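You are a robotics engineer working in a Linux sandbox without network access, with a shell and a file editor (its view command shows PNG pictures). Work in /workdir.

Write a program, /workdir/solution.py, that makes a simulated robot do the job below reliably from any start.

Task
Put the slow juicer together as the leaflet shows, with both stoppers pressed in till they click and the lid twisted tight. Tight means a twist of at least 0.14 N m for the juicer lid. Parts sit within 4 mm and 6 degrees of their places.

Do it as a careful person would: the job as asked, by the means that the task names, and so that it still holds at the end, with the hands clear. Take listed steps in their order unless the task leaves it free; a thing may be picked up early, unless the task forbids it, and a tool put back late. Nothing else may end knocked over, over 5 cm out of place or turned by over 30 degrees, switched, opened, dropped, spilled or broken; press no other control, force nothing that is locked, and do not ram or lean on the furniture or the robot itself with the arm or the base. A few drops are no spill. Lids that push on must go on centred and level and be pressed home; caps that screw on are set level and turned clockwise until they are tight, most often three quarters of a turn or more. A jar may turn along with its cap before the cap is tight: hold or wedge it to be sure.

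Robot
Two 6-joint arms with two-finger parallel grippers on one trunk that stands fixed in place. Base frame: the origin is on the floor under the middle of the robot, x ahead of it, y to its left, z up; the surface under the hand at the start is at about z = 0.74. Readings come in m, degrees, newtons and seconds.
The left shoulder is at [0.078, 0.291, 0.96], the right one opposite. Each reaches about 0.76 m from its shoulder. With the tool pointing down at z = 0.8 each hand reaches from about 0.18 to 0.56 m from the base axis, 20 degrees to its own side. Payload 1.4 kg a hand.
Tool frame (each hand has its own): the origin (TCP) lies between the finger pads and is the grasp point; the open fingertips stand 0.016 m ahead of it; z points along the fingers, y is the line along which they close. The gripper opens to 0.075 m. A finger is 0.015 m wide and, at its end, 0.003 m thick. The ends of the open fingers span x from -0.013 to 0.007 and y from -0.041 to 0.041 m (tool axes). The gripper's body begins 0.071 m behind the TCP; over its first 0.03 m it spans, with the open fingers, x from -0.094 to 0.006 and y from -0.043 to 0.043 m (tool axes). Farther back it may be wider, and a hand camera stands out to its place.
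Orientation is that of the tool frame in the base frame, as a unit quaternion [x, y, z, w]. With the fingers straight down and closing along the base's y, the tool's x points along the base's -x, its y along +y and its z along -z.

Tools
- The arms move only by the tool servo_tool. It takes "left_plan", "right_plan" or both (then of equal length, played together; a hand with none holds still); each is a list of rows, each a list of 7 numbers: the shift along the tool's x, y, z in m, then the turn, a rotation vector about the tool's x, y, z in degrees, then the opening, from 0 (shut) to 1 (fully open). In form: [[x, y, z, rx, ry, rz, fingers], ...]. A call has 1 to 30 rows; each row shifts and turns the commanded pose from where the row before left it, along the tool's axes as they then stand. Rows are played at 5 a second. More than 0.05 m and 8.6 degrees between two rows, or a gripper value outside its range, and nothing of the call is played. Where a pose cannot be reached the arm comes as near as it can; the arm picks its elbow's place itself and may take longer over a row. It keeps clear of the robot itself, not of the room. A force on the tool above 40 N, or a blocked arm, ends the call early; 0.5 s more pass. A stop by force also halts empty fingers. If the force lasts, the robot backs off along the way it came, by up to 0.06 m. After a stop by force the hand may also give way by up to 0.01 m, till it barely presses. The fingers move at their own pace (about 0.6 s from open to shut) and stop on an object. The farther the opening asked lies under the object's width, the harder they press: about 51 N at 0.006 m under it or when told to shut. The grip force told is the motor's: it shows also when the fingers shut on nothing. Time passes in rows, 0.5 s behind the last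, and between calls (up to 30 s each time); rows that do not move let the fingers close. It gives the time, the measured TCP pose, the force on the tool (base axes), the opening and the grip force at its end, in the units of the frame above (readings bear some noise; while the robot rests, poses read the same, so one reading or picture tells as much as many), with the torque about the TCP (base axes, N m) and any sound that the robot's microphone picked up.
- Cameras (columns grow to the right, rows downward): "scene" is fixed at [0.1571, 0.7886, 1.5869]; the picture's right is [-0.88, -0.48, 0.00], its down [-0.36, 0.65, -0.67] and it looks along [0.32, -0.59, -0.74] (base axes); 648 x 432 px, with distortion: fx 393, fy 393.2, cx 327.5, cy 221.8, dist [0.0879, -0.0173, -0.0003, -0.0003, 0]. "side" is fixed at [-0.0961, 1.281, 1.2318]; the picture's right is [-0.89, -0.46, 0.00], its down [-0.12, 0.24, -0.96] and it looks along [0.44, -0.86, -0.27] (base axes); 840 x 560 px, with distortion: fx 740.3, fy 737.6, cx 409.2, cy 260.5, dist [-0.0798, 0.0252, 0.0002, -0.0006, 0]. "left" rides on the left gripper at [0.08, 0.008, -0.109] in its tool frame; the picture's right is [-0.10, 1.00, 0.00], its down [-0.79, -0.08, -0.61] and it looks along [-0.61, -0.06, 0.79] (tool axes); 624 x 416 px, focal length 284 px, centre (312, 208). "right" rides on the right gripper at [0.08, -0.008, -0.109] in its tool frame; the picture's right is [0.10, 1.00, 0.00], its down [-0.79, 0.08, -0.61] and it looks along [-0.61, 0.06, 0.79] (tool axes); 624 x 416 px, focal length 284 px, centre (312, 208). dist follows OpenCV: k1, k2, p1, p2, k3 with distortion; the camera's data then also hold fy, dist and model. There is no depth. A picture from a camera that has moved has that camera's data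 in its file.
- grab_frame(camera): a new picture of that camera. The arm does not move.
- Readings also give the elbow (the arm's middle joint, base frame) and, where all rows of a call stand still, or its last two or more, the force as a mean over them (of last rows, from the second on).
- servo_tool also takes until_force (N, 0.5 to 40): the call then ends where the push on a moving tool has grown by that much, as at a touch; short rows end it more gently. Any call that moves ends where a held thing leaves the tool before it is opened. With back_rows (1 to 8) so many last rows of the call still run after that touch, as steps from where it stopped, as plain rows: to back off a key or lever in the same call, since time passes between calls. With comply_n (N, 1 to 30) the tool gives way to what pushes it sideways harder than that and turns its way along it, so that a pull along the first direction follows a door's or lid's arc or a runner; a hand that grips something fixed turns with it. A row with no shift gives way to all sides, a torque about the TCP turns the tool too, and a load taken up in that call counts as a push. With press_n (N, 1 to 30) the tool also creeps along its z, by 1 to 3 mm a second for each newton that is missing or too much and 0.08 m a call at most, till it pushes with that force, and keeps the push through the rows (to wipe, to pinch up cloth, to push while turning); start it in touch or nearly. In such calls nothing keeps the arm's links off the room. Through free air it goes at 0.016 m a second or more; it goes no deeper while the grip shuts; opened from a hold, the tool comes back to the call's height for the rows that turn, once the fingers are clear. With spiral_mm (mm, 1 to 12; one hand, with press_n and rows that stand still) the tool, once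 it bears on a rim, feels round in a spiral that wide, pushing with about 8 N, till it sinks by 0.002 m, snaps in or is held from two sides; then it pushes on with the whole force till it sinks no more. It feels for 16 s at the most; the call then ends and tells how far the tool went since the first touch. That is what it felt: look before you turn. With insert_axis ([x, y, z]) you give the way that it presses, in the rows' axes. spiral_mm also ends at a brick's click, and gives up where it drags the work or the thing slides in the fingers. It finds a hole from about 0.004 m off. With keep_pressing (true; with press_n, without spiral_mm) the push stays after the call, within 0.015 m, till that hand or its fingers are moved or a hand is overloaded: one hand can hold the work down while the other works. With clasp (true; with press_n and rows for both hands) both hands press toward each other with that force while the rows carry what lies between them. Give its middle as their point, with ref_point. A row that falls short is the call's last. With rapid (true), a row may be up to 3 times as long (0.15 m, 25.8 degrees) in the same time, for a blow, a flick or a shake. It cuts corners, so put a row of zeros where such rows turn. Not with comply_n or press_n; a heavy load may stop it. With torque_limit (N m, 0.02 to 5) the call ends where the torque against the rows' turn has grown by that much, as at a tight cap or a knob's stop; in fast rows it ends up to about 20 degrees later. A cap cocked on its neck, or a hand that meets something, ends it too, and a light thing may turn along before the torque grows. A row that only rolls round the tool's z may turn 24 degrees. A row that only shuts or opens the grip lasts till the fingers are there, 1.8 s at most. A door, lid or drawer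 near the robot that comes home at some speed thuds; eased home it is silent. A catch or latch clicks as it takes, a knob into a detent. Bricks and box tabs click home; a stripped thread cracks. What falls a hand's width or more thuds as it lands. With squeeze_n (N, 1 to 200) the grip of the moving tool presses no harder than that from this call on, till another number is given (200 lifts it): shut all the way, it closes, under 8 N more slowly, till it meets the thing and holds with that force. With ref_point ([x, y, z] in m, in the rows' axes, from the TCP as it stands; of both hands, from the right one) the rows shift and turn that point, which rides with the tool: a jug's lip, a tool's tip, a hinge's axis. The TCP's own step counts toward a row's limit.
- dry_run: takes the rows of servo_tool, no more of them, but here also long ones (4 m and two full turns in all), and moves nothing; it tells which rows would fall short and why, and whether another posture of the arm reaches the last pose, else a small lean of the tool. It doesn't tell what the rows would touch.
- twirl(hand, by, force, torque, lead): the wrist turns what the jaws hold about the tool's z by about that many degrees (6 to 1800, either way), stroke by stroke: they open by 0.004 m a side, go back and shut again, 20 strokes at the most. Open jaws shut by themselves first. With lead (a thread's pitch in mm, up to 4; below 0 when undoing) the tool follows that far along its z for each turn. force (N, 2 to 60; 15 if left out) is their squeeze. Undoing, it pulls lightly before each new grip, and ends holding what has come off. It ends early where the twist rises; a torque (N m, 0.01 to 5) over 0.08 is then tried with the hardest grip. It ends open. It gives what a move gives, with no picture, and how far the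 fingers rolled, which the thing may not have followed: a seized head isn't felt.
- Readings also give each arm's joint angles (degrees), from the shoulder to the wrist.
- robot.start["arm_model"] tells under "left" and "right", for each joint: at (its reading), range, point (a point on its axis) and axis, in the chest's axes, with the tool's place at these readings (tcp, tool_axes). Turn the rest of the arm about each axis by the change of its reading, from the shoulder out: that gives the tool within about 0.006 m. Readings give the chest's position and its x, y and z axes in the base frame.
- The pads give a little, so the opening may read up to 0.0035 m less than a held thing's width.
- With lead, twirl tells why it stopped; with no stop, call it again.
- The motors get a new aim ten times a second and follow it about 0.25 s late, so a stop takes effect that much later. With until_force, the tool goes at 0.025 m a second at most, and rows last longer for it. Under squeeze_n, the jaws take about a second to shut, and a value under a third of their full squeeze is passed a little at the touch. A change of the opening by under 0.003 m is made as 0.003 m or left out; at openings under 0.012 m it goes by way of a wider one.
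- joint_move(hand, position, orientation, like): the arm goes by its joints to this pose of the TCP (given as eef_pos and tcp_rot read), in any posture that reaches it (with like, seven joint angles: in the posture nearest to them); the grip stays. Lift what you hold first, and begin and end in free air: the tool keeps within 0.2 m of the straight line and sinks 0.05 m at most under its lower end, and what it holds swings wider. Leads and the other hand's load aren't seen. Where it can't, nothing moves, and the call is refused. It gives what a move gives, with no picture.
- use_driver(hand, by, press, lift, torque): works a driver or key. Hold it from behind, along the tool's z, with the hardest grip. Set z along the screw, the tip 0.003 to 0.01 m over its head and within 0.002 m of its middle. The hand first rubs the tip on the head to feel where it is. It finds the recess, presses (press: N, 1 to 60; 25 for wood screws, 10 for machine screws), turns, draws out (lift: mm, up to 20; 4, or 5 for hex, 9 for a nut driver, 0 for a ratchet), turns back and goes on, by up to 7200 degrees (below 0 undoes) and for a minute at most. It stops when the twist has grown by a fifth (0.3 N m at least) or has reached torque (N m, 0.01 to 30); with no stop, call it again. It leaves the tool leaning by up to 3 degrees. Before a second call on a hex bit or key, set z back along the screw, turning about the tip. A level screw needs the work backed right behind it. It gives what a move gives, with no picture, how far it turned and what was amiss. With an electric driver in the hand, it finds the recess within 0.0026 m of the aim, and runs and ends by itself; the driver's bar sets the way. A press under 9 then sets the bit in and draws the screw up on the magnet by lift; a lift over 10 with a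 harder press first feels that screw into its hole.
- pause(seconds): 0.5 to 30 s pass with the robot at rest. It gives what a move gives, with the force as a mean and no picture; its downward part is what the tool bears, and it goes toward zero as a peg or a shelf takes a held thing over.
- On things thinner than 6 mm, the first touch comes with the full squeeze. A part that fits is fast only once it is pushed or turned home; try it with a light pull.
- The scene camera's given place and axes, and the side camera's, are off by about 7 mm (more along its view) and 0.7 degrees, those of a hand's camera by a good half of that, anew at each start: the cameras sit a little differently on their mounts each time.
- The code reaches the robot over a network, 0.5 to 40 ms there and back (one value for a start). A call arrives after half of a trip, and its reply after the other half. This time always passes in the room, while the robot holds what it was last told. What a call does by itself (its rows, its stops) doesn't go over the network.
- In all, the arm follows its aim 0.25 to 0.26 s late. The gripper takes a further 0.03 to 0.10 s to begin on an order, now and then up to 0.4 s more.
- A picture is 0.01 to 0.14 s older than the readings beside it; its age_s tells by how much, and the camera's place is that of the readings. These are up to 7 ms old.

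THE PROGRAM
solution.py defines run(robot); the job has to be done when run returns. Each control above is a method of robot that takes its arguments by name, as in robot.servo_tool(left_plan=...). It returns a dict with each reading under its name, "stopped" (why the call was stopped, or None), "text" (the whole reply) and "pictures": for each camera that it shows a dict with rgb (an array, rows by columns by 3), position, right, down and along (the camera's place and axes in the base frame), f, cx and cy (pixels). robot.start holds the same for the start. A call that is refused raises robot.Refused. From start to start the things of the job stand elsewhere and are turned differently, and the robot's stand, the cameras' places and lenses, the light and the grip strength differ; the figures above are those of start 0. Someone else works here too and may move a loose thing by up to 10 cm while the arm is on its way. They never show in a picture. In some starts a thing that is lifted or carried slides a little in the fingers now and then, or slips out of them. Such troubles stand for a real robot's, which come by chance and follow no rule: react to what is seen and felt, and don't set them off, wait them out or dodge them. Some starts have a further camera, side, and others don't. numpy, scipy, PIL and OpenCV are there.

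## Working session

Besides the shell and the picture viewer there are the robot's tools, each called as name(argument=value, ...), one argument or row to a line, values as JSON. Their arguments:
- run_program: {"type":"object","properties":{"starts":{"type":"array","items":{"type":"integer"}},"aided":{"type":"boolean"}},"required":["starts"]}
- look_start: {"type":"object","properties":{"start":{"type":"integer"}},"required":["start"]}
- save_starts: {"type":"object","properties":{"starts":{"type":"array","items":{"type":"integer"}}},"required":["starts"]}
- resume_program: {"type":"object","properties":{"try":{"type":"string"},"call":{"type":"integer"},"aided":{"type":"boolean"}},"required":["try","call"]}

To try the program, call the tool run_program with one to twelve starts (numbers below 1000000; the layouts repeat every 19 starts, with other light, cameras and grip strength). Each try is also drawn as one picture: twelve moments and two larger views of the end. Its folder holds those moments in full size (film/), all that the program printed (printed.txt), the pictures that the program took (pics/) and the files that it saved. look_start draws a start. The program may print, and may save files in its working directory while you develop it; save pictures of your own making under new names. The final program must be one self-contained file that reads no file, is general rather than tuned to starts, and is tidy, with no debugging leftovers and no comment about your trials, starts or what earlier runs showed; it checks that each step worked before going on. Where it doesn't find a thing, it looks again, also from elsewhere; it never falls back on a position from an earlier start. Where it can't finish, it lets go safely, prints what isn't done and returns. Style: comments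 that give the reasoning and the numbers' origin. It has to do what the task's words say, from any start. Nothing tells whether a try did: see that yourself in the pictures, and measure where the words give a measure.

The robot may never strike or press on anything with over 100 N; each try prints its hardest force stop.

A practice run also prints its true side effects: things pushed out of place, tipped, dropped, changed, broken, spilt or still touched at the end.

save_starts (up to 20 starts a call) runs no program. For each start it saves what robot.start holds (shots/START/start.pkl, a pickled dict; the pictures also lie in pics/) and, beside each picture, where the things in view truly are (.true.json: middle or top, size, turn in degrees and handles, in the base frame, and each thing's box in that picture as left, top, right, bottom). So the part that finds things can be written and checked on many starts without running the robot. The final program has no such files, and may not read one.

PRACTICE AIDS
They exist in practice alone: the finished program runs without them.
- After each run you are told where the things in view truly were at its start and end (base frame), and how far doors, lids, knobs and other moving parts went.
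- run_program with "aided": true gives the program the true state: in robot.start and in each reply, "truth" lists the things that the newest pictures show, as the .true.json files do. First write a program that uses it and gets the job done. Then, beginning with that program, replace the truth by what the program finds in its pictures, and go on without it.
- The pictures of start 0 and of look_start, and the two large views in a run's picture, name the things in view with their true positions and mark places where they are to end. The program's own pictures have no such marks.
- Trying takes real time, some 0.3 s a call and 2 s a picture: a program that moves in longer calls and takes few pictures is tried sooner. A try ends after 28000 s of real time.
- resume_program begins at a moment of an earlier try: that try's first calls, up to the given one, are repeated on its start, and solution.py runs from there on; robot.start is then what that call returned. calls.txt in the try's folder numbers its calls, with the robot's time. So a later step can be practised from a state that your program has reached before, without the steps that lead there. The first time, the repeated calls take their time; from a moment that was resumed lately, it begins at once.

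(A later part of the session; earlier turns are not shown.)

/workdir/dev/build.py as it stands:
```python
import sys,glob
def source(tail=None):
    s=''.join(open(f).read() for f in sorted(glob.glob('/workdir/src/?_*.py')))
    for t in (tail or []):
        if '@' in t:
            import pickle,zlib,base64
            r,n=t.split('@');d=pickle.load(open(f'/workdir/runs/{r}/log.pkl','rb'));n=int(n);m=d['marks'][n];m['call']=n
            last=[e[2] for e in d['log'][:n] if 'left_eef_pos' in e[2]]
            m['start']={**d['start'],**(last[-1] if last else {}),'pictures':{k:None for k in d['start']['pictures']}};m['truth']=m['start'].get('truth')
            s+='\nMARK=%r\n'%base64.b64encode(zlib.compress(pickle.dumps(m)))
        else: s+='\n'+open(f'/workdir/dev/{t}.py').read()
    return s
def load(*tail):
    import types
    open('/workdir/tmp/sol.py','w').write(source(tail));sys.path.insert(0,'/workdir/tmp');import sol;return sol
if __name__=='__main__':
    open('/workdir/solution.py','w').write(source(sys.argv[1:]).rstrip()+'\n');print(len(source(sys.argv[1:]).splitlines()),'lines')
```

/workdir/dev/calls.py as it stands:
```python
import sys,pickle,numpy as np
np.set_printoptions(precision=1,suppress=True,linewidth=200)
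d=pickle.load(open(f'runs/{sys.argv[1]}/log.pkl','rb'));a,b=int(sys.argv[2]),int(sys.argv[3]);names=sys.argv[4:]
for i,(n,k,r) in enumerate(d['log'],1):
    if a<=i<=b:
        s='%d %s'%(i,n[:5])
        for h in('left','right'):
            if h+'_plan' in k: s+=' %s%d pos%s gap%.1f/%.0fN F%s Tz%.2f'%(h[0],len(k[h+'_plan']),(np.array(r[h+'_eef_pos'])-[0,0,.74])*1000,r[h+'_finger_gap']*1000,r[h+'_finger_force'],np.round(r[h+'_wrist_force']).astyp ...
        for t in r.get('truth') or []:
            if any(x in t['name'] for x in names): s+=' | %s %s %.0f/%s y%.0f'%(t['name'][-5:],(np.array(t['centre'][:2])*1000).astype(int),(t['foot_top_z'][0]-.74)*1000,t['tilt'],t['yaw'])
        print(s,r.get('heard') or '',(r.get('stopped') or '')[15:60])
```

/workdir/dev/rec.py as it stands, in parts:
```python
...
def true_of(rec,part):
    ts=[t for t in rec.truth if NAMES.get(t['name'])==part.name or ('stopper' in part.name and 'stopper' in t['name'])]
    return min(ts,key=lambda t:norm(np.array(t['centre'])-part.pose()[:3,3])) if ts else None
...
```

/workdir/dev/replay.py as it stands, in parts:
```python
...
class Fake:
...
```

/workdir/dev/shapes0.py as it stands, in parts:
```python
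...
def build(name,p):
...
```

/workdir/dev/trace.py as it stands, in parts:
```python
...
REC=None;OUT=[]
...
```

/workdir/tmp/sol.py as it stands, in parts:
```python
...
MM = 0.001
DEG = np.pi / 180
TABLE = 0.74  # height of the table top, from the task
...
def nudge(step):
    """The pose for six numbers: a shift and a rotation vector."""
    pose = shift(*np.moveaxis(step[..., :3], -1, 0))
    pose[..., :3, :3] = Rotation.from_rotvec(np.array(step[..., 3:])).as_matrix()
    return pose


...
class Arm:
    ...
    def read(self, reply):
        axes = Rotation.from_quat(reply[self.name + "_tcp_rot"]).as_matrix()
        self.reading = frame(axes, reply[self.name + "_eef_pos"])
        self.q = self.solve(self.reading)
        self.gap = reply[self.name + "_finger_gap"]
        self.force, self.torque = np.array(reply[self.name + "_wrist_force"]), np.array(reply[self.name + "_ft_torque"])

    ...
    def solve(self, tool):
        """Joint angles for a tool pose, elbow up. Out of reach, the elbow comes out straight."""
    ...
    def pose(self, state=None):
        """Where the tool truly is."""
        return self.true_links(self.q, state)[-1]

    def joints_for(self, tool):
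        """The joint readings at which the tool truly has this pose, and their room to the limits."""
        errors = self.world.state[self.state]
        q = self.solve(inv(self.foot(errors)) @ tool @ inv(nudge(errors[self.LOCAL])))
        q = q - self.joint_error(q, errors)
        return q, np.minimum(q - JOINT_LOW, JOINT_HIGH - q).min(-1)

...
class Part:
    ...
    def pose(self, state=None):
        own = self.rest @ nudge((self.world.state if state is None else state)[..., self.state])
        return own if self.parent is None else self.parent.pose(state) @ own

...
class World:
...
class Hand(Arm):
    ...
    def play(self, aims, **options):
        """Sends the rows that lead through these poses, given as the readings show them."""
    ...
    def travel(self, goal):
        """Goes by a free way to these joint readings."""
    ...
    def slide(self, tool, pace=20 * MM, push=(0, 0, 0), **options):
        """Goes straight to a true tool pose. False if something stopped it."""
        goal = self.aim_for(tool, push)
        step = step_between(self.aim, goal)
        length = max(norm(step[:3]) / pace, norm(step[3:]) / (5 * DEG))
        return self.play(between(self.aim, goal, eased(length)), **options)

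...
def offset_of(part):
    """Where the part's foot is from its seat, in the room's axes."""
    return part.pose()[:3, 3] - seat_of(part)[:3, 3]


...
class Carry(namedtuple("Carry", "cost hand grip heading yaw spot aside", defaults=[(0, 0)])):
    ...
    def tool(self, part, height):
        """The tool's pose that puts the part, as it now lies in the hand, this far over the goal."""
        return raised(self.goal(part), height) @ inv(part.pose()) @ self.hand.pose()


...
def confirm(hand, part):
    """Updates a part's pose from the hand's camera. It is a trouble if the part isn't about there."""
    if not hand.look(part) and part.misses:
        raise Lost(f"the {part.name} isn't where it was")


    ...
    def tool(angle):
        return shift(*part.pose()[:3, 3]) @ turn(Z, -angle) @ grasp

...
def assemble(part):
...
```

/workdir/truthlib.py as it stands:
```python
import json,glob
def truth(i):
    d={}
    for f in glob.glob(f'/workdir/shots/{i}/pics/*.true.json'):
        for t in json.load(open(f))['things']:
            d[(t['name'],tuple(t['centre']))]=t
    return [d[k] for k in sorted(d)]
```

```bash
cd /workdir && cat dev/replay.py dev/t4.py dev/t5.py; cat runs/019_start38/trace.txt | head -120
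```

```text
import sys,pickle,glob,cv2,numpy as np
sys.path.insert(0,'/workdir/dev');sys.path.insert(0,'/workdir')
class Fake:
    def __init__(s,start): s.start=start
def survey(S,start):
    """world + views from a recorded survey"""
    d=pickle.load(open(glob.glob(f'/workdir/runs/01[78]_start{start}/log.pkl')[0],'rb'))
    W=S.World(Fake(d['start']));views=[];truth={}
    for h in W.arms:
        W.fit_fingers(W.view(h.name,d['start']['pictures'][h.name]))
    for t in d['start']['truth']: truth[(t['name'],tuple(t['centre']))]=t
    for n,k,r in d['log']:
        if 'left_eef_pos' in r:
            for h in W.arms: h.read(r)
        for t in r.get('truth') or []: truth[(t['name'],tuple(t['centre']))]=t
        for c,p in r['pictures'].items():
            p=dict(p,rgb=cv2.imdecode(p['rgb'],1));v=W.view(c,p);v.rgb=p['rgb'];views.append(v)
    return W,views,list(truth.values())
class Replay:
    """plays a recorded try back from a mark, whatever the program asks"""
    def __init__(s,d,n): s.d=d;s.n=n;s.start=d['start']
    def __getattr__(s,name):
        def call(**k):
            nm,kk,r=s.d['log'][s.n];s.n+=1
            assert nm==name,(s.n,nm,name)
            return dict(r,pictures={c:dict(p,rgb=cv2.imdecode(p['rgb'],1)) for c,p in r['pictures'].items()})
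        return call
def at_call(S,run,call):
    """the world at the last mark before this call, with the arms read at the call; and that call's view"""
    d=pickle.load(open(f'/workdir/runs/{run}/log.pkl','rb'));n=max(k for k in d['marks'] if k<call);m=d['marks'][n]
    W=S.World(Fake(d['start']));W.table=m['table'];W.state=m['state'];W.covariance=m['cov'];by={**W.parts,**{a.name:a for a in W.arms},None:None}
    for k,x in m['parts'].items(): vars(W.parts[k]).update(x,parent=by[x['parent']])
    for a in W.arms: x=m['arms'][a.name];vars(a).update(x,load=by[x['load']])
    last=[e[2] for e in d['log'][:call] if 'left_eef_pos' in e[2]][-1]
    for a in W.arms: a.read(last)
    v=None
    for c,p in d['log'][call-1][2]['pictures'].items():
        p=dict(p,rgb=cv2.imdecode(p['rgb'],1));v=W.view(c,p);v.rgb=p['rgb']
    return W,v,d
from replay import *
import build,time;S=build.load('aid');from sol import *
import truthlib
def world_for(i):
    d=pickle.load(open(glob.glob(f'/workdir/runs/01[78]_start{i+19}/log.pkl')[0],'rb'))
    W=World(Fake(d['start']));truth={(t['name'],tuple(t['centre'])):t for r in [d['start']]+[e[2] for e in d['log']] for t in r.get('truth') or []};truth=list(truth.values())
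    for n,T in true_poses(truth).items(): W.parts[n].put(T,STANDING)
    for t in truth:
        if 'leaflet' in t['name']: W.parts['leaflet'].put(shift(*t['centre'][:2],TABLE)@turn(Z,t['yaw']*DEG)@shift(y=-.098)@SHAPES['leaflet'].stance,STANDING)
    for h in W.arms: h.q=h.joints_for(tool_at(.22,.5*h.side,1.02,30*DEG*h.side,15*DEG))[0]
    W.table=footprint(np.vstack([apply(p.pose(),p.shape.skin) for p in W.known_parts() if p.step]))
    return W
def tilt(c): return np.arccos(-c.grip.tool[2,2])/DEG
if __name__=='__main__':
  for i in map(int,sys.argv[1:]):
    W=world_for(i);t0=time.time();line=''
    for n in STEPS:
        p=W.parts[n];line+=' '+n.replace(' ','')[:7]+':'
        for k in range(3):
            c=plan_carry(p)
            if not np.isfinite(c.cost): line+='XXX';break
            line+='%s%.0f/%.0f'%(c.hand.name[0],tilt(c),c.cost)
            if c.spot is None: break
            line+='>';p.put(c.goal(p),STANDING)
        p.put(seat_of(p),STANDING)
    print(i,'%.0fs'%(time.time()-t0),line,flush=True)
from t4 import *
def show(i,name):
    W=world_for(i)
    for n in STEPS:
        p=W.parts[n]
        if n==name: break
        p.put(seat_of(p),STANDING)
    print(i,name,'at',p.pose()[:2,3]*1000,'seat',seat_of(p)[:3,3]*1000,'base',W.base.pose()[:2,3]*1000,yaw_of(W.base.pose())/DEG)
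    g=grips_for(p)
    for h in W.arms:
        for tag,pose,c in(('take',p.pose(),stance_costs(h,p,p.pose(),g,.04,9*MM)),('seat',seat_of(p),stance_costs(h,p,seat_of(p),g,(p.step.over+15)*MM,5*MM))):
            print('  ',h.name,tag,' '.join('%.0f:%d'%(np.arccos(-x.tool[2,2])/DEG,np.isfinite(r).sum()) for x,r in zip(g,c) if np.isfinite(r).any()))
    return W,p,g
if __name__=='__main__':
  for i in (1,10):
    W,p,g=show(i,'juice stopper');h=W.arms[0]
    for x in g[2:14]:
        T=seat_of(p)@turn(Z,HEADINGS)@x.tool;q,room=h.joints_for(T);cl=h.clearance(q,.0334,skip=[p])
        print('   %.0f'%(np.arccos(-x.tool[2,2])/DEG),' '.join('%.0f:%.0f/%.0f'%(wrap(a+yaw_of(seat_of(p)))/DEG,r/DEG,c*1000) for a,r,c in zip(HEADINGS,room,cl) if r>0))
== 38 pulp cup left tilt25 cost1.4 
    look 40 q0.75 n144 j1 L1  at[347. 376.  -0.] err[-2  2 -1] foot0 tilt0 gap74.3
    look 42 q0.75 n162 j2 L1  at[347. 377.   0.] err[-2  2 -1] foot0 tilt0 gap74.3
    look 44 q0.73 n171 j1 L1  at[347. 377.   0.] err[-2  2 -1] foot0 tilt0 gap74.3
    look 48 q0.73 n127 j1 L1  at[344. 376.  39.] err[-3  1  0] foot38 tilt0 gap54.7
    look 50 q0.55 n91 j2 L1  off[-2.2  1.5 20.3] lean1 err[ 0  2 -1] foot31 tilt1 gap54.7
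    look 52 q0.54 n87 j1 L1  off[-2.2  0.2  9.1] lean1 err[ 0  1 -1] foot20 tilt1 gap54.7
   [57] stopped in row 5 (left hand): the force on the tool changed by as much as was asked; the c 
    look 58 q0.55 n77 j1 L1  off[-1.7  0.1  0.7] lean1 err[0 2 0] foot12 tilt1 gap54.7
  descend 58 True aside [0. 0.] F [-3.  0. -1.]
    look 62 q0.66 n95 j0 L1  off[-1.9  0.4  0.3] lean1 err[ 0  2 -1] foot12 tilt0 gap66.8
  moved 62 pulp cup True
== 62 juice cup right tilt40 cost1.4 
    look 65 q0.48 n69 j4 L1  at[ 389. -370.    0.] err[-1 -1 -1] foot0 tilt0 gap74.5
    look 67 q0.48 n81 j2 L1  at[ 388. -370.    0.] err[-1 -1 -1] foot0 tilt0 gap74.5
    look 69 q0.46 n83 j2 L1  at[ 388. -370.    0.] err[-1  0 -1] foot0 tilt0 gap74.5
    look 74 q0.36 n70 j0 L1  at[ 385. -371.   39.] err[-2  0  1] foot37 tilt0 gap55.4
    look 76 q0.53 n70 j1 L1  off[-2.9 -1.7 17.3] lean1 err[2 2 3] foot24 tilt1 gap55.4
    look 78 q0.53 n71 j7 L1  off[-4.8 -2.9  5.4] lean2 err[ 0  0 -1] foot15 tilt3 gap55.3
   [82] stopped in row 5 (right hand): the force on the tool changed by as much as was asked; the  
    look 83 q0.56 n67 j16 L1  off[2.1 0.5 1. ] lean1 err[-1  0 -1] foot11 tilt3 gap55.3
  descend 83 True aside [0. 0.] F [-1. -0.  1.]
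    look 87 q0.48 n69 j4 L1  off[ 0.6 -0.7 -0.5] lean1 err[-1 -1 -2] foot12 tilt0 gap66.2
  moved 87 juice cup True
== 87 sieve right tilt40 cost1.3 
    look 89 q0.54 n191 j3 L1  at[415.  12.  -0.] err[-1  1 -1] foot0 tilt0 gap75.1
    look 91 q0.49 n204 j2 L1  at[415.  12.  -0.] err[-1  1 -1] foot0 tilt0 gap75.1
    look 93 q0.42 n201 j1 L1  at[416.  12.  -0.] err[-1  1 -1] foot0 tilt0 gap75.1
    look 100 q0.45 n179 j1 L1  at[415.  10.  37.] err[-2  0  0] foot37 tilt0 gap57.1
    look 102 q0.48 n179 j2 L1  off[ 0.1 -3.  28.4] lean0 err[ 0 -1 -2] foot112 tilt1 gap57.1
    look 104 q0.48 n179 j0 L1  off[-0.2 -1.4 15.7] lean0 err[-1 -1 -1] foot99 tilt0 gap57.1
   [109] stopped in row 3 (right hand): the force on the tool changed by as much as was asked; the  
   [110] stopped in row 2 (right hand): the force on the tool changed by as much as was asked; the  
    look 111 q0.47 n179 j0 L1  off[-0.4 -0.9 15.3] lean0 err[-1 -2  0] foot99 tilt0 gap57.1
  descend 111 False aside [0. 0.] F [6. 4. 0.]
    look 114 q0.48 n179 j0 L1  off[-0.6 -1.  18.2] lean0 err[ 0 -1 -1] foot102 tilt0 gap57.1
   [119] stopped in row 3 (right hand): the force on the tool changed by as much as was asked; the  
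    look 120 q0.47 n179 j0 L1  off[-0.2 -0.5 17.8] lean0 err[-1 -2 -1] foot102 tilt0 gap57.1
  descend 120 False aside [0. 0.] F [-2. -1. -1.]
   [127] stopped in row 5 (right hand): the force on the tool changed by as much as was asked; the  
   [128] stopped in row 1 (right hand): the force on the tool changed by as much as was asked; the  
    look 129 q0.47 n179 j0 L1  off[ 1.4  0.6 13.1] lean1 err[ 0 -2 -1] foot97 tilt1 gap57.1
  descend 129 False aside [1.8 0. ] F [-6. -3. -1.]
   [136] stopped in row 5 (right hand): the force on the tool changed by as much as was asked; the  
   [137] stopped in row 3 (right hand): the force on the tool changed by as much as was asked; the  
   [138] stopped in row 4 (right hand): the force on the tool changed by as much as was asked; the  
   [139] stopped in row 3 (right hand): the force on the tool changed by as much as was asked; the  
   [140] stopped in row 3 (right hand): the force on the tool changed by as much as was asked; the  
    look 141 q0.44 n179 j0 L1  off[-0.8  0.   3.9] lean1 err[-1 -1 -2] foot88 tilt1 gap57.1
  descend 141 False aside [-1.5  1.1] F [2. 1. 1.]
   [145] stopped in row 5 (right hand): the force on the tool changed by as much as was asked; the  
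    look 146 q0.45 n179 j0 L1  off[-1.  -2.4 -0.6] lean0 err[-1 -2 -1] foot83 tilt0 gap57.1
  descend 146 True aside [ 0.6 -1.7] F [3. 2. 0.]
    look 150 q0.51 n188 j0 L1  off[-1.  -2.6 -0.5] lean0 err[-1 -2 -1] foot83 tilt0 gap68.0
  moved 150 sieve True
== 150 bowl left tilt35 cost3.2 
    look 153 q0.59 n287 j4 L1  at[644. 456.  -0.] err[ 1  2 -1] foot0 tilt0 gap19.8
    look 155 q0.56 n291 j3 L1  at[644. 455.  -0.] err[ 1  2 -1] foot0 tilt0 gap19.8
    look 157 q0.58 n277 j2 L1  at[644. 455.  -0.] err[ 1  2 -1] foot0 tilt0 gap19.8
    look 164 q0.63 n264 j11 L1  at[638. 454.  37.] err[2 1 0] foot36 tilt0 gap3.2
    look 166 q0.59 n259 j5 L1  off[-4.4 -1.5 48. ] lean1 err[ 1  1 -1] foot172 tilt1 gap3.2
    look 168 q0.59 n254 j1 L1  off[-5.6 -1.2 32.5] lean1 err[1 0 0] foot155 tilt2 gap3.2
   [171] stopped in row 4 (left hand): the force on the tool changed by as much as was asked; the c 
   [172] stopped in row 4 (left hand): the force on the tool changed by as much as was asked; the c 
   [173] stopped in row 4 (left hand): the force on the tool changed by as much as was asked; the c 
   [174] stopped in row 4 (left hand): the force on the tool changed by as much as was asked; the c 
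    look 176 q0.57 n203 j2 L1  off[ 0.8 -0.4 -0.3] lean0 err[ 1  1 -1] foot125 tilt0 gap3.2
  descend 176 True aside [0. 0.] F [ 4. -3.  2.]
    look 180 q0.62 n212 j1 L1  off[-0.1 -0.7 -0.2] lean1 err[ 0  0 -1] foot125 tilt0 gap13.3
  moved 180 bowl True
== 180 seal left tilt30 cost3.2 
    look 182 q0.76 n61 j2 L1  at[368. -71.   0.] err[-1  0 -1] foot0 tilt0 gap46.3
    look 184 q0.74 n67 j1 L1  at[368. -71.   0.] err[-1  0 -1] foot0 tilt0 gap46.3
    look 186 q0.69 n66 j4 L1  at[368. -71.   0.] err[-1  0 -1] foot0 tilt0 gap46.3
    look 192 q0.57 n36 j2 L1  at[368. -71.  39.] err[-1  0 -1] foot39 tilt0 gap25.7
    look 194 q0.55 n37 j1 L1  off[ 1.1 -0.5 74.8] lean1 err[ 1  0 -2] foot205 tilt0 gap25.7
    look 196 q0.62 n37 j1 L1  off[ 0.5 -0.5 31.4] lean0 err[ 2  0 -1] foot161 tilt1 gap25.7
   [200] stopped in row 6 (left hand): the force on the tool changed by as much as was asked; the c 
    look 201 q0.46 n41 j0 L1  off[-0.4  0.1 24. ] lean0 err[ 2  0 -2] foot154 tilt1 gap27.4
  descend 201 True aside [0. 0.] F [ 4. -0.  3.]
  finished 214  off[0. 0. 0.] lean0 err[ 0  0 -6] foot134 tilt0 F [ 7. -2.  0.] T [-0.3  0.7 -0.4]
  !! 216 confirm Lost the seal isn't where it was
  !! 241 seek Trouble the seal is nowhere to be seen standing
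END the seal is nowhere to be seen standing
```

```bash
cd /workdir && python3 dev/calls.py 019_start38 193 216 seal; echo; grep -n "seal" runs/019_start42/trace.txt runs/019_start40/trace.txt | head -20
```

```text
193 servo l20 pos[583.2 145.1 226. ] gap25.7/3N F[-3  0 -1] Tz-0.01 |  seal [589 145] 205/0 y-146  
194 grab_ |  seal [589 145] 205/0 y-146  
195 servo l4 pos[583.  145.1 183.5] gap25.7/3N F[ 4 -2  0] Tz0.00 |  seal [588 145] 161/1 y-146  
196 grab_ |  seal [588 145] 161/1 y-146  
197 servo l1 pos[583.2 145.9 183.6] gap25.7/2N F[ 1 -1 -1] Tz0.04 |  seal [588 145] 161/1 y-146  
198 servo l1 pos[583.1 145.3 184.3] gap25.7/3N F[ 0  1 -1] Tz-0.01 |  seal [589 145] 162/1 y-146  
199 servo l1 pos[582.6 145.6 186.5] gap25.7/3N F[ 5 -1  0] Tz0.00 |  seal [588 145] 164/0 y-146  
200 servo l6 pos[582.3 146.7 175.8] gap27.4/8N F[4 0 3] Tz-0.03 |  seal [587 145] 154/1 y-146  6 (left hand): the force on the tool changed 
201 grab_ |  seal [587 145] 154/1 y-146  
202 servo l1 pos[582.  145.7 175.8] gap27.0/28N F[4 0 4] Tz-0.03 |  seal [587 145] 154/0 y-146  
203 servo l15 pos[583.1 146.  155.5] gap27.0/28N F[-2  1 15] Tz0.04 |  seal [589 145] 138/0 y-146  
204 servo l3 pos[584.1 146.  157.5] gap27.0/27N F[-8  2  3] Tz0.05 |  seal [589 145] 137/0 y-146  
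205 servo l1 pos[583.8 145.6 159.1] gap38.0/0N F[0 0 0] Tz-0.01 |  seal [589 145] 137/0 y-146  
206 servo l3 pos[587.3 144.4 166.9] gap38.0/0N F[-2  0 -1] Tz0.03 |  seal [589 145] 137/0 y-146  
207 servo l1 pos[586.3 145.1 164.9] gap27.0/30N F[-3  0  0] Tz0.01 |  seal [589 145] 137/0 y-146  
208 grab_ |  seal [589 145] 137/0 y-146  
209 servo l1 pos[586.3 145.1 165.1] gap27.0/30N F[-1  0  0] Tz0.01 |  seal [589 145] 137/0 y-146  
210 servo l1 pos[586.2 144.6 164.9] gap27.0/30N F[-4  0 -2] Tz0.01 |  seal [589 145] 137/0 y-146  
211 servo l1 pos[586.5 144.6 165.9] gap27.0/31N F[ 4 -2  0] Tz0.02 |  seal [589 145] 138/0 y-146  
212 servo l1 pos[586.4 145.  166.3] gap27.0/30N F[ 8 -2  0] Tz-0.02 |  seal [589 145] 138/0 y-146  
213 servo l15 pos[585.1 145.5 157.2] gap27.0/30N F[-1  1 13] Tz0.02 |  seal [589 145] 134/0 y-146  
214 servo l4 pos[586.1 144.2 162. ] gap27.0/31N F[ 7 -2  0] Tz-0.04 |  seal [589 145] 134/0 y-146  
215 servo l5 pos[573.8 148.2 208.4] gap27.0/30N F[-5  0 -2] Tz-0.03 |  seal [577 147] 182/0 y-146  
216 grab_ |  seal [577 147] 182/0 y-146  

runs/019_start42/trace.txt:47:== 134 seal left tilt25 cost3.8 
runs/019_start42/trace.txt:48:  !! 136 confirm Lost the seal isn't where it was
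runs/019_start42/trace.txt:49:  sought 145 seal  at[313. -87.   0.] err[-1  1 -1] foot0 tilt0
runs/019_start42/trace.txt:50:  relocated 145 seal  at[313. -87.   0.] err[-1  1 -1] foot0 tilt0
runs/019_start42/trace.txt:51:== 145 seal left tilt25 cost3.3 
runs/019_start42/trace.txt:63:  moved 181 seal True
runs/019_start40/trace.txt:47:== 128 seal left tilt20 cost2.9 
runs/019_start40/trace.txt:58:  moved 159 seal True
```

```bash
cd /workdir && cat dev/exp7.py | head -80; python3 - <<'E'
import pickle
d=pickle.load(open('runs/019_start38/log.pkl','rb'))
print(d['log'][199][2]['text'])
print(d['log'][199][2].keys())
print(d['start']['truth'][0])
E
```

```text
CORNER=np.array([5.5,0,16.5])*MM
def foot(rec,part):
    t=true_of(rec,part);return '%s %.0f/%s'%(part.name[:5],(t['foot_top_z'][0]-TABLE)*1000,t['tilt']) if t else '?'
def probe(rec,h,d,n,watch,fmax=28,stop=None):
    for i in range(n):
        h.play([shift(*d)@h.aim]*2);print('   ',rec.n,'F',h.force.round(0),'lag',(h.aim-h.reading)[:3,3]*1000,'z %.1f'%((h.pose()[2,3]-TABLE)*1000),*[foot(rec,p) for p in watch])
        if norm(h.force)>fmax or stop and stop(): break
def press_seal(rec,W,h):
    s=W.parts['seal'];R=h.pose().copy();R[:3,3]=0
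    at=lambda up:shift(*s.pose()[:3,3])@shift(z=s.shape.height+up)@R@shift(*-CORNER)
    h.opening=18*MM;h.slide(at(8*MM));h.look(s);h.settle(at(6*MM))
    probe(rec,h,[0,0,-3*MM],18,[s,W.parts['bowl']],22)
    h.aim=h.reading;h.slide(raised(h.pose(),.01));s.put(shift(*s.pose()[:2,3],true_of(rec,s)['foot_top_z'][0]),spread(1.5,2,1,1),W.base);h.slide(backed_off(h.pose(),.05));f=h.look(s)[s];report(rec,s,'pressed',f)
def line(rec,h,tag,*watch):
    b=np.array(true_of(rec,h.world.base)['centre'])
    print('  ',tag,rec.n,'F',h.force.round(0),'gap %.1f'%(h.gap*1000),'tcp',(h.pose()[:3,3]-[*h.world.base.pose()[:2,3],TABLE])*1000,*[foot(rec,p)+str(((np.array(true_of(rec,p)['centre'])-b)[:2]*1000).round()) for p in watch])
def flatten(rec,W,h):
    s=W.parts['seal'];R=h.pose().copy();R[:3,3]=0
    at=lambda up:seat_of(s)[:3,3][None,0]*0+shift(*seat_of(s)[:3,3])@shift(z=s.shape.height+up)@R@shift(*-CORNER)
    h.slide(at(9*MM));h.fingers(18*MM);h.look(s);h.settle(at(7*MM));line(rec,h,'above',s)
    h.slide(at(0),pace=3*MM,until_force=4);line(rec,h,'touch',s)
    h.slide(at(0),pace=3*MM,push=(0,0,-14));line(rec,h,'flat',s)
    h.slide(at(8*MM));line(rec,h,'up',s)
def longest_arc(hand,part):
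    grips=grips_for(part);ok=np.isfinite(stance_costs(hand,part,seat_of(part),grips,0,5*MM));best=(0,)
    for g,row in zip(grips,ok):
        for a in range(36):
            n=next((k for k in range(36) if not row[(a-k)%36]),36)
            if n>best[0]: best=(n,g,HEADINGS[a])
    return best
def about(pose,angle,tool): p=shift(*pose[:3,3]);return p@turn(Z,angle)@inv(p)@tool
def tfoot(rec,p): return (true_of(rec,p)['foot_top_z'][0]-TABLE)*1000
time: 260.1
left_eef_pos: [0.5823, 0.1467, 0.9158]
left_tcp_rot: [0.17, 0.947, -0.065, 0.264]
left_wrist_force: [3.9, -0.4, 3.3]
left_ft_torque: [-0.01, 0.06, -0.03]
left_finger_gap: 0.0274
left_finger_force: 7.5
left_joint angles: [15.3, 44.5, 0.0, 60.3, 43.9, 85.5, -3.9]
left_elbow: [0.2578, 0.2461, 1.1481]
right_eef_pos: [0.2225, -0.5036, 1.0232]
right_tcp_rot: [0.292, 0.945, -0.037, 0.144]
right_wrist_force: [-0.7, -0.2, 0.1]
right_ft_torque: [0.0, 0.02, 0.0]
right_finger_gap: 0.068
right_finger_force: 0.0
right_joint angles: [-52.3, -7.4, 0.0, 101.0, 70.3, 84.1, -17.1]
right_elbow: [0.0511, -0.289, 1.222]
left joints allow a turn about the tool's z of: [110.0, -120.0]
chest position: [-0.0001, -0.0, 0.96]
chest axes: [[1.0, 0.0, 0.0001], [0.0, 1.0, 0.0], [-0.0001, 0.0, 1.0]]
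stopped in row 6 (left hand): the force on the tool changed by as much as was asked; the commanded pose now lies on the row's line, as far along as the tool got
dict_keys(['stopped', 'text', 'time', 'left_eef_pos', 'left_tcp_rot', 'left_wrist_force', 'left_ft_torque', 'left_finger_gap', 'left_finger_force', 'left_joint angles', 'left_elbow', 'right_eef_pos', 'right_tcp_rot', 'right_wrist_force', 'right_ft_torque', 'right_finger_gap', 'right_finger_force', 'right_joint angles', 'right_elbow', "left joints allow a turn about the tool's z of", 'chest position', 'chest axes', 'stopped in row 6 (left hand)', 'truth', 'pictures'])
{'name': 'juicer base', 'centre': [0.589, 0.145, 0.818], 'size': [0.27, 0.14, 0.157], 'yaw': -80.0, 'tilt': 0, 'foot_top_z': [0.74, 0.897]}
```

```bash
cd /workdir && cat > dev/t12.py <<'E'
from replay import *
import build;S=build.load('aid');from sol import *
run=sys.argv[1];side=sys.argv[2];a,b=int(sys.argv[3]),int(sys.argv[4])
d=pickle.load(open(f'runs/{run}/log.pkl','rb'));W=World(Fake(d['start']));h=[x for x in W.arms if x.name==side][0]
aim=h.reading;qa=h.q
for i,(n,k,r) in enumerate(d['log'],1):
    if side+'_plan' in k:
        q0=h.q;h.read(r);prev=aim
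        for row in k[side+'_plan']: aim=aim@nudge(np.array(row[:6])*[1,1,1,DEG,DEG,DEG])
        if r['stopped']: aim=h.reading
        qn=h.solve(aim)
        if a<=i<=b: print(i,len(k[side+'_plan']),'S' if r['stopped'] else ' ','dq',np.round((h.q-q0)/DEG,1),'lag',np.array2string((qn-h.q)/DEG,precision=2),'mm',(aim-h.reading)[:3,3]*1000,'F',h.force.round(0))
E
python3 dev/t12.py 019_start38 left 1 57; python3 dev/t12.py 019_start38 right 60 108
```

```text
1 12   dq [-76.7 -13.3   8.9  -9.6  -4.4 -45.8] lag [-0.22 -0.38  0.52 -0.24 -0.17 -0.56] mm [-1.4 -0.2 -0.7] F [2. 1. 0.]
5 12   dq [85.2 -8.4  9.7  5.7 10.9 64. ] lag [-0.61 -0.15 -0.32  0.47  0.25 -0.85] mm [0.8 3.5 1.8] F [ 2. -1.  1.]
7 9   dq [ -7.   19.1 -13.5   2.6 -11.3  33. ] lag [ 0.09  0.18 -0.19  0.18 -0.18  0.11] mm [-0.3 -0.9  0.2] F [-1. -0.  0.]
9 9   dq [-41.3 -15.7  11.   -0.8   6.7 -61.1] lag [-0.21 -0.1  -0.22  0.19 -0.1  -0.36] mm [-0.3  0.7  1.3] F [0. 0. 1.]
11 15   dq [  9.6   9.   -5.    0.6  -1.3 -85.4] lag [-0.21 -0.08 -0.14  0.29 -0.26 -0.38] mm [-0.7  0.2  0.7] F [3. 1. 1.]
13 9   dq [-42.5  -4.9   0.7  -0.7 -19.5  -6.8] lag [ 0.24  0.35 -0.33 -0.08  0.08  0.1 ] mm [1.8 0.7 0.1] F [ 0.  1. -0.]
15 8   dq [ 26.6  16.7 -15.4 -13.3   0.3  28.5] lag [ 0.13  0.09 -0.46  0.42  0.06  0.09] mm [ 0.2 -0.7  1.5] F [-1.  0. -1.]
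17 9   dq [ 28.7   8.2 -14.7  -1.   26.3  64.3] lag [-0.03 -0.31  0.5  -0.03  0.18  0.01] mm [-1.7  1.  -0.5] F [-3.  1. -0.]
19 7   dq [ 18.4   8.5 -15.7   3.   -4.  -10.6] lag [ 0.16 -0.04  0.1   0.24 -0.36  0.13] mm [-2.2 -1.6 -0.6] F [-2.  0. -2.]
21 17   dq [-77.4 -33.   43.7   3.4  -8.1 -26.2] lag [-0.36  0.08 -0.44  0.49  0.   -0.45] mm [-1.7  1.   1.6] F [0. 1. 1.]
39 9   dq [ 36.6   0.9  36.8 -49.6   5.9  26.1] lag [-0.71 -0.61 -0.14  0.88 -0.32 -0.61] mm [-2.5  2.5  2.5] F [-0.  0.  0.]
41 4   dq [-0.7  4.5  2.2 -6.7 -0.3 -0.5] lag [-0.28 -0.1   0.03  0.21 -0.21 -0.38] mm [-1.1  0.8  0.1] F [ 1. -0.  1.]
43 4   dq [-0.6  4.5  1.7 -6.3 -0.2 -0.6] lag [-0.02 -0.08 -0.2   0.47 -0.18 -0.03] mm [-0.2 -0.5  0.7] F [-1.  0.  1.]
45 1   dq [ 0.3  0.2 -0.2  0.1 -0.   0.2] lag [-0.05 -0.07 -0.14  0.39 -0.06  0.02] mm [-0.5 -0.   0.5] F [-2.  0.  1.]
46 1   dq [ 0.2  0.1  0.1 -0.2  0.2  0.2] lag [-0.26 -0.12 -0.21  0.64 -0.25 -0.13] mm [-1.   0.5  0.8] F [-0.  0. -0.]
47 5   dq [ 0.  -6.4 -4.4 11.1  0.  -0.1] lag [-0.22 -0.19 -0.53  0.56 -0.1  -0.13] mm [1.1 1.2 2.9] F [ 0. -2. -3.]
49 26   dq [ 18.1  50.7 -71.   27.8 -20.2 -49. ] lag [-0.07  0.32 -0.38  0.06 -0.27 -0.29] mm [ 1.2 -0.1 -0.8] F [-3.  0. -1.]
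51 3   dq [ 0.1  0.6  1.5 -2.1  0.   0. ] lag [-0.08 -0.04  0.42 -0.6  -0.24 -0.32] mm [ 0.6  0.2 -1.2] F [-1.  0.  1.]
53 1   dq [ 0.   0.5 -0.5  0.2 -0.1 -0.1] lag [-0.09 -0.21  0.51 -0.7  -0.16 -0.2 ] mm [ 0.9  0.4 -0.1] F [-3.  0. -1.]
54 1   dq [0. 0. 0. 0. 0. 0.] lag [-0.1  -0.11  0.21 -0.49 -0.16 -0.22] mm [1.4 0.5 0.3] F [-3.  1. -1.]
55 1   dq [-0.1  0.1 -0.4  0.1 -0.1 -0. ] lag [-0.06 -0.13  0.34 -0.38 -0.06 -0.18] mm [ 0.3  0.5 -0.3] F [-4. -0. -0.]
56 1   dq [0. 0. 0. 0. 0. 0.] lag [-0.06 -0.28  0.67 -0.56 -0.06 -0.18] mm [-0.3  0.5 -0.5] F [-3.  1. -0.]
57 5 S dq [ 0.  -0.   1.8 -1.7  0.2  0. ] lag [0. 0. 0. 0. 0. 0.] mm [0. 0. 0.] F [-3.  0. -1.]
64 10   dq [ 36.5  -3.5  47.3 -71.3   1.1  21.2] lag [-0.28  0.31 -0.78  0.45 -0.41  0.28] mm [ 2.6 -0.8  2.1] F [-0. -1.  1.]
66 4   dq [-0.4  7.5  0.9 -8.5 -0.7 -0. ] lag [ 0.16  0.14 -0.51  0.23  0.11  0.5 ] mm [2.4 0.3 1.6] F [-2.  1.  1.]
68 4   dq [-0.2  6.7  0.1 -6.7 -0.   0.1] lag [ 0.31 -0.3  -0.24  0.26  0.23  0.45] mm [1.7 1.1 2.2] F [0. 1. 1.]
70 1   dq [-0.1 -0.1 -0.1  0.1 -0.2 -0.1] lag [ 0.53 -0.42 -0.25  0.47  0.54  0.67] mm [1.4 1.7 2.4] F [ 3.  1. -2.]
71 1   dq [ 0.2 -0.2  0.1  0.   0.2  0.1] lag [ 0.48 -0.32 -0.29  0.55  0.41  0.66] mm [1.2 1.8 2. ] F [ 2. -1. -1.]
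72 1   dq [0.2 0.  0.  0.  0.3 0.3] lag [ 0.3  -0.35 -0.32  0.51  0.1   0.37] mm [1.5 1.4 2.4] F [0. 0. 1.]
73 4   dq [-0.3 -8.1 -4.  12.4 -0.2 -0.2] lag [ 0.3  -0.02 -0.78  0.5   0.08  0.46] mm [3.4 1.  3.5] F [ 0.  1. -1.]
75 23   dq [  44.9   72.  -110.6   40.4   -9.8  -10.8] lag [-0.45  1.11 -2.72  1.01 -0.7  -0.03] mm [ 4.8 -0.7  3.9] F [-3. -2. -0.]
77 3   dq [-0.4  0.8  0.8 -2.2 -1.2 -0. ] lag [-0.15  0.43 -1.39  0.71  0.04  0.1 ] mm [ 2.3 -0.7  2.9] F [-4. -3.  0.]
79 1   dq [ 0.   0.9 -2.   1.1 -0.  -0.1] lag [-0.2   0.89 -2.52  1.37  0.04  0.17] mm [ 3.1 -0.8  3.9] F [-4. -2. -1.]
80 1   dq [-0.   1.1 -2.4  1.6  0.1  0.1] lag [-0.22  0.66 -2.09  0.92 -0.09  0.07] mm [ 3.3 -0.6  4.5] F [-7. -3. -2.]
81 1   dq [ 0.1  0.3 -0.8  0.3  0.1  0.1] lag [-0.28  0.89 -2.47  1.3  -0.17  0.01] mm [ 3.  -1.3  3.7] F [ 3.  1. -1.]
82 5 S dq [-0.2 -3.3  9.6 -8.4 -0.5  0.2] lag [0. 0. 0. 0. 0. 0.] mm [0. 0. 0.] F [-1. -0.  1.]
84 3   dq [ 0.   0.4 -0.9  0.6 -0.  -0. ] lag [-0.12 -0.15  0.65 -1.04 -0.22  0.07] mm [ 1.6  0.1 -0.2] F [-4. -2.  0.]
85 1   dq [ 0.   0.4 -0.3  0.  -0.  -0. ] lag [-0.12 -0.55  0.96 -1.06 -0.2   0.07] mm [ 1.4 -0.1  2.1] F [2. 1. 0.]
86 5   dq [-0.6 -8.5  6.7  1.9 -0.2 -0.4] lag [-0.24  0.1  -0.57  0.16 -0.49 -0.16] mm [ 1.9 -0.6  2.6] F [-2. -1. -0.]
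88 13   dq [ 12.4 -34.4  74.8 -40.4  14.5  16.3] lag [-0.01  0.14  0.14 -0.75  0.08  0.12] mm [ 1.3  0.8 -0.1] F [ 1.  1. -0.]
90 4   dq [ 0.2  5.  -0.5 -5.1  0.1  0.1] lag [ 0.02  0.61 -0.19 -0.63  0.1   0.02] mm [ 1.4  1.1 -2.2] F [-0. -0.  1.]
92 4   dq [-0.   5.  -1.6 -3.2  0.1  0.1] lag [-0.03  0.29 -0.16 -0.44 -0.11 -0.13] mm [ 1.3  1.1 -0.4] F [-2. -2.  2.]
94 1   dq [ 0. -0.  0.  0.  0.  0.] lag [-0.03  0.22 -0.04 -0.49 -0.11 -0.13] mm [ 1.   0.8 -0.4] F [-1. -1.  1.]
95 1   dq [-0.1 -0.1  0.2 -0.1 -0.1 -0.1] lag [ 0.03  0.2  -0.16 -0.46  0.01 -0.  ] mm [1.5 1.6 0.3] F [ 1.  0. -2.]
96 1   dq [ 0.  0.  0. -0.  0.  0.] lag [ 0.05  0.17 -0.32 -0.28  0.03  0.01] mm [1.8 2.  0.9] F [ 0.  0. -0.]
97 1   dq [ 0.1  0.  -0.3  0.1  0.1  0. ] lag [-0.02  0.14 -0.17 -0.21 -0.11 -0.01] mm [1.  1.  0.2] F [ 0. -1. -1.]
98 1   dq [ 0.   0.  -0.1  0.2 -0.   0. ] lag [-0.06  0.13 -0.07 -0.39 -0.09 -0.06] mm [1.3 0.7 0.2] F [-0.  0.  0.]
99 4   dq [-0.1 -6.1 -1.4  7.6 -0.1 -0.1] lag [-0.11 -0.03  0.   -0.53 -0.06 -0.01] mm [1.9 0.7 1.4] F [ 1. -0. -1.]
101 16   dq [-10.5  34.4 -80.9  45.8  -6.5  -7.9] lag [-0.02  0.11 -0.12 -0.17 -0.08  0.46] mm [0.5 0.7 0. ] F [-4. -2.  0.]
103 3   dq [ 0.2  0.9  0.9 -1.4  0.2  0.1] lag [ 0.01 -0.31  0.46 -0.91  0.04  0.55] mm [1.6 1.4 2.4] F [ 2.  1. -0.]
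105 1   dq [ 0.1  0.6 -1.7  0.9  0.2  0.2] lag [-0.03 -0.59  1.28 -1.18 -0.06  0.46] mm [0.6 0.5 0.6] F [-6. -4. -1.]
106 1   dq [ 0.  -1.1  2.8 -1.4 -0.1  0. ] lag [-0.03  0.03 -0.46 -0.41  0.01  0.42] mm [2.5 1.5 3.7] F [ 3.  3. -0.]
107 1   dq [ 0.   0.4 -1.7  0.8  0.1 -0.1] lag [-0.06  0.39 -0.74  0.01 -0.09  0.47] mm [1.6 0.9 0.8] F [-6. -4. -0.]
108 1   dq [-0.1  0.1 -0.3  0.2 -0.  -0. ] lag [ 0.03 -0.01  0.4  -0.79 -0.05  0.5 ] mm [ 0.8  1.4 -0.8] F [-1.  0. -0.]
```

```bash
cd /workdir && cat > dev/t13.py <<'E'
from replay import *
import build;S=build.load('aid');from sol import *
run=sys.argv[1];a,b=int(sys.argv[2]),int(sys.argv[3])
d=pickle.load(open(f'runs/{run}/log.pkl','rb'));W=World(Fake(d['start']))
for i,(n,k,r) in enumerate(d['log'],1):
    if 'left_eef_pos' not in r: continue
    for h in W.arms:
        side=h.name;p0=h.reading;h.read(r)
        if side+'_plan' in k and a<=i<=b:
            aim=p0
            for row in k[side+'_plan']: aim=aim@nudge(np.array(row[:6])*[1,1,1,DEG,DEG,DEG])
            print(i,side[0],len(k[side+'_plan']),'S' if r['stopped'] else ' ','t',r['time'],'cmd',(aim-p0)[:3,3]*1000,'moved',(h.reading-p0)[:3,3]*1000,'F',h.force.round(0),'elbow %.0f'%(h.q[2]/DEG))
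E
python3 dev/t13.py 019_start38 100 146;python3 dev/t13.py 019_start38 195 214
```

```text
101 r 16   t 156.6 cmd [191.8  32.7  75.4] moved [192.8  32.   78.3] F [-4. -2.  0.] elbow 35
103 r 3   t 158.0 cmd [  0.7   2.7 -10.2] moved [ -0.4   2.1 -12.5] F [ 2.  1. -0.] elbow 36
105 r 1   t 159.0 cmd [-0.   0.9  1.6] moved [1.  1.7 3.4] F [-6. -4. -1.] elbow 35
106 r 1   t 159.7 cmd [-0.7 -0.3 -0.8] moved [-2.7 -1.3 -3.9] F [ 3.  3. -0.] elbow 37
107 r 1   t 160.6 cmd [1.2 0.6 2. ] moved [2.1 1.1 4.9] F [-6. -4. -0.] elbow 36
108 r 1   t 161.3 cmd [-0.3 -0.2 -1.5] moved [ 0.5 -0.7  0.1] F [-1.  0. -0.] elbow 35
109 r 8 S t 162.5 cmd [ -0.3  -0.5 -20.6] moved [-0.2 -0.8 -3.8] F [-1. -0. -1.] elbow 36
110 r 7 S t 163.5 cmd [ -0.3  -0.4 -17.9] moved [-0.7  0.3 -0.7] F [6. 4. 0.] elbow 37
112 r 3   t 164.9 cmd [-0.1 -0.9  2.6] moved [ 0.1 -0.4  2.8] F [-0. -1. -1.] elbow 36
113 r 3   t 166.0 cmd [0. 0. 0.] moved [0. 0. 0.] F [-2. -1. -1.] elbow 36
115 r 1   t 166.9 cmd [ 0.3  0.5 -0.2] moved [1.1 0.4 2. ] F [-6. -4. -0.] elbow 35
116 r 1   t 167.7 cmd [-0.5  0.3 -1.6] moved [-1.6  0.6 -2.5] F [ 2.  0. -2.] elbow 36
117 r 1   t 168.4 cmd [ 0.6 -0.2  0.2] moved [0.4 0.4 0.4] F [-2. -2. -0.] elbow 36
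118 r 1   t 169.1 cmd [ 0.4 -0.4 -0.1] moved [0. 0. 0.] F [-3. -2. -1.] elbow 36
119 r 7 S t 170.1 cmd [ -0.4  -0.3 -17.9] moved [ 0.4 -1.  -0.4] F [-2. -1. -1.] elbow 36
121 r 3   t 171.5 cmd [-0.6 -0.5  1.5] moved [ 0.3 -0.7  0.5] F [ 2.  1. -0.] elbow 36
122 r 3   t 172.7 cmd [ 1.8 -0.   0. ] moved [1.1 0.7 1.3] F [-7. -4. -1.] elbow 35
123 r 1   t 173.4 cmd [ 0.3  0.2 -1.1] moved [ 0.2  0.  -0.1] F [-3. -2. -0.] elbow 34
124 r 1   t 174.1 cmd [ 0.1  0.2 -1.1] moved [ 1.   0.7 -1.4] F [-4. -2. -0.] elbow 33
125 r 1   t 175.0 cmd [-0.6 -0.3 -0.1] moved [-1.7 -1.9 -2.2] F [6. 4. 0.] elbow 36
126 r 1   t 175.7 cmd [0.6 1.1 1.4] moved [0.5 1.2 1.8] F [-1. -0. -0.] elbow 36
127 r 7 S t 177.1 cmd [ -0.3  -0.8 -18.6] moved [ 0.1 -0.1 -5.6] F [ 3.  2. -1.] elbow 38
128 r 6 S t 177.9 cmd [ -0.2  -0.6 -13.6] moved [0.1 0.2 0.4] F [-6. -3. -1.] elbow 37
130 r 3   t 179.2 cmd [-0.1 -1.8  4.3] moved [-1.2 -1.9  1.8] F [ 3.  2. -0.] elbow 38
131 r 3   t 180.4 cmd [-3.3  1.1 -0. ] moved [-2.6  1.5 -0.1] F [ 3.  1. -1.] elbow 39
132 r 1   t 181.1 cmd [0.6 0.6 1.5] moved [1.8 0.5 4.3] F [-4. -3.  0.] elbow 38
133 r 1   t 181.8 cmd [-0.6  0.3 -1.5] moved [-1.4  0.  -3.9] F [-5. -3. -1.] elbow 38
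134 r 1   t 182.5 cmd [0.3 0.3 1.2] moved [1.  1.5 2.8] F [-4. -3. -1.] elbow 38
135 r 1   t 183.2 cmd [-0.4 -0.8 -0.7] moved [-1.4 -1.7 -3.1] F [ 4.  1. -0.] elbow 38
136 r 7 S t 184.7 cmd [  0.1  -0.1 -19.2] moved [ 1.1  0.9 -4. ] F [-4. -2. -0.] elbow 39
137 r 6 S t 185.8 cmd [  0.1  -0.1 -12.6] moved [ 0.1 -1.3 -2.4] F [-1. -1. -1.] elbow 40
138 r 5 S t 187.2 cmd [  0.1  -0.1 -10.2] moved [ 0.3 -0.5 -4. ] F [-2. -2. -0.] elbow 41
139 r 4 S t 188.2 cmd [ 0.  -0.  -6.1] moved [-0.9 -0.8 -2. ] F [-0. -1.  0.] elbow 42
140 r 4 S t 189.3 cmd [ 0.  -0.  -4.2] moved [0.2 0.5 0.3] F [2. 1. 1.] elbow 42
142 r 3   t 190.7 cmd [-0.9 -1.2  4.2] moved [-0.7 -0.9  2.7] F [5. 3. 0.] elbow 42
143 r 3   t 191.8 cmd [ 2.  -2.8 -0. ] moved [ 2.4 -1.9  2.3] F [-3. -3.  0.] elbow 42
144 r 1   t 192.5 cmd [-0.3  0.6 -0.8] moved [-0.7  0.5 -0.9] F [-3. -1. -0.] elbow 42
145 r 5 S t 194.2 cmd [ 0.4 -0.5 -8.6] moved [-1.  -0.4 -8.6] F [3. 2. 0.] elbow 43
195 l 4   t 255.6 cmd [ -0.1   0.3 -38.8] moved [ -0.2   0.  -42.5] F [ 4. -2.  0.] elbow 58
197 l 1   t 256.6 cmd [-0.4  0.4  1.1] moved [0.2 0.8 0.1] F [ 1. -1. -1.] elbow 58
198 l 1   t 257.4 cmd [-0.6 -0.2  1. ] moved [-0.1 -0.6  0.7] F [-0.  1. -1.] elbow 58
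199 l 1   t 258.1 cmd [-0.5  0.2  0.5] moved [-0.5  0.3  2.2] F [ 5. -1.  0.] elbow 58
200 l 6 S t 260.1 cmd [  1.4  -0.1 -12.3] moved [ -0.3   1.1 -10.7] F [ 4. -0.  3.] elbow 60
202 l 1   t 261.2 cmd [0. 0. 0.] moved [-0.3 -1.   0. ] F [ 4. -0.  4.] elbow 61
203 l 15   t 264.7 cmd [-11.2   4.6 -35.5] moved [  1.1   0.3 -20.3] F [-2.  1. 15.] elbow 65
204 l 3   t 265.8 cmd [11.  -3.9 16. ] moved [1. 0. 2.] F [-8.  2.  3.] elbow 64
205 l 1   t 267.6 cmd [ 0. -0. -0.] moved [-0.3 -0.4  1.6] F [-0. -0.  0.] elbow 64
206 l 3   t 268.7 cmd [ 2.5 -0.9 11.5] moved [ 3.5 -1.2  7.8] F [-2.  0. -1.] elbow 61
207 l 1   t 270.0 cmd [0. 0. 0.] moved [-1.   0.7 -2. ] F [-3.  0.  0.] elbow 61
209 l 1   t 271.1 cmd [-0.6  0.1  0.9] moved [0.  0.  0.2] F [-1.  0.  0.] elbow 61
210 l 1   t 271.8 cmd [-0.6  0.1  0.8] moved [-0.1 -0.5 -0.2] F [-4.  0. -2.] elbow 61
211 l 1   t 272.5 cmd [-0.5  0.4  0.9] moved [0.3 0.  1. ] F [ 4. -2. -0.] elbow 61
212 l 1   t 273.2 cmd [-0.7  0.4  0.2] moved [-0.1  0.4  0.4] F [ 8. -2.  0.] elbow 62
213 l 15   t 276.8 cmd [-18.5   5.8 -31.7] moved [-1.3  0.5 -9.1] F [-1.  1. 13.] elbow 64
214 l 4   t 278.2 cmd [18.  -5.9 30.2] moved [ 1.  -1.3  4.8] F [ 7. -2.  0.] elbow 62
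```

```bash
cd /workdir && cat > dev/exp8.py <<'E'
def line(h,tag,*watch):
    b=np.array(true_of(REC,h.world.base)['centre']);s=''
    for p in watch:
        t=true_of(REC,p);s+=' %s %.0f/%s %s'%(p.name,(t['foot_top_z'][0]-TABLE)*1000,t['tilt'],((np.array(t['centre'])-b)[:2]*1000).round())
    print('  ',tag,REC.n,'t',h.reply['time'],'F',h.force.round(0),'gap %.1f'%(h.gap*1000),'off',offset_of(watch[0])*1000,s,[(k[:50],str(v)[:150]) for k,v in h.reply.items() if not k.startswith(('left','right','chest')) and k not in('text','time','truth','pictures') and v])
def press(h,n,force,**k):
    h.play([h.aim]*n,press_n=force,insert_axis=(-h.pose()[2,:3]).tolist(),**k);h.aim=h.reading
def bring(part,carry):
    hand, step = carry.hand, part.step
    over, entry, rest = np.array([step.over + 15, step.entry + 4, step.rest] if carry.spot is None else [35, 8, 0]) * MM
    hand.travel(hand.joints_for(carry.tool(part, over))[0]);confirm(hand, part)
    print(part.name,'tilt',np.arccos(-carry.grip.tool[2,2])/DEG)
    for aside,k in(((0,0),{}),((.004,0),{}),((.004,0),dict(spiral_mm=6)),((0,0),dict(spiral_mm=5))):
        a=carry._replace(aside=aside)
        hand.slide(a.tool(part,entry+2*MM));confirm(hand,part);hand.slide(a.tool(part,entry));line(hand,'over %s'%k,part)
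        press(hand,int(entry/.0032)+4 if not k else 2,3,**k);line(hand,'down',part)
def resumed(W):
    for n in('sieve','bowl'): assemble(W.parts[n])
    W.parts['seal'].done=True;assemble(W.parts['cage'])
E
python3 dev/build.py aid rec trace exp8 019_start38@87
```

```text
1787 lines
```

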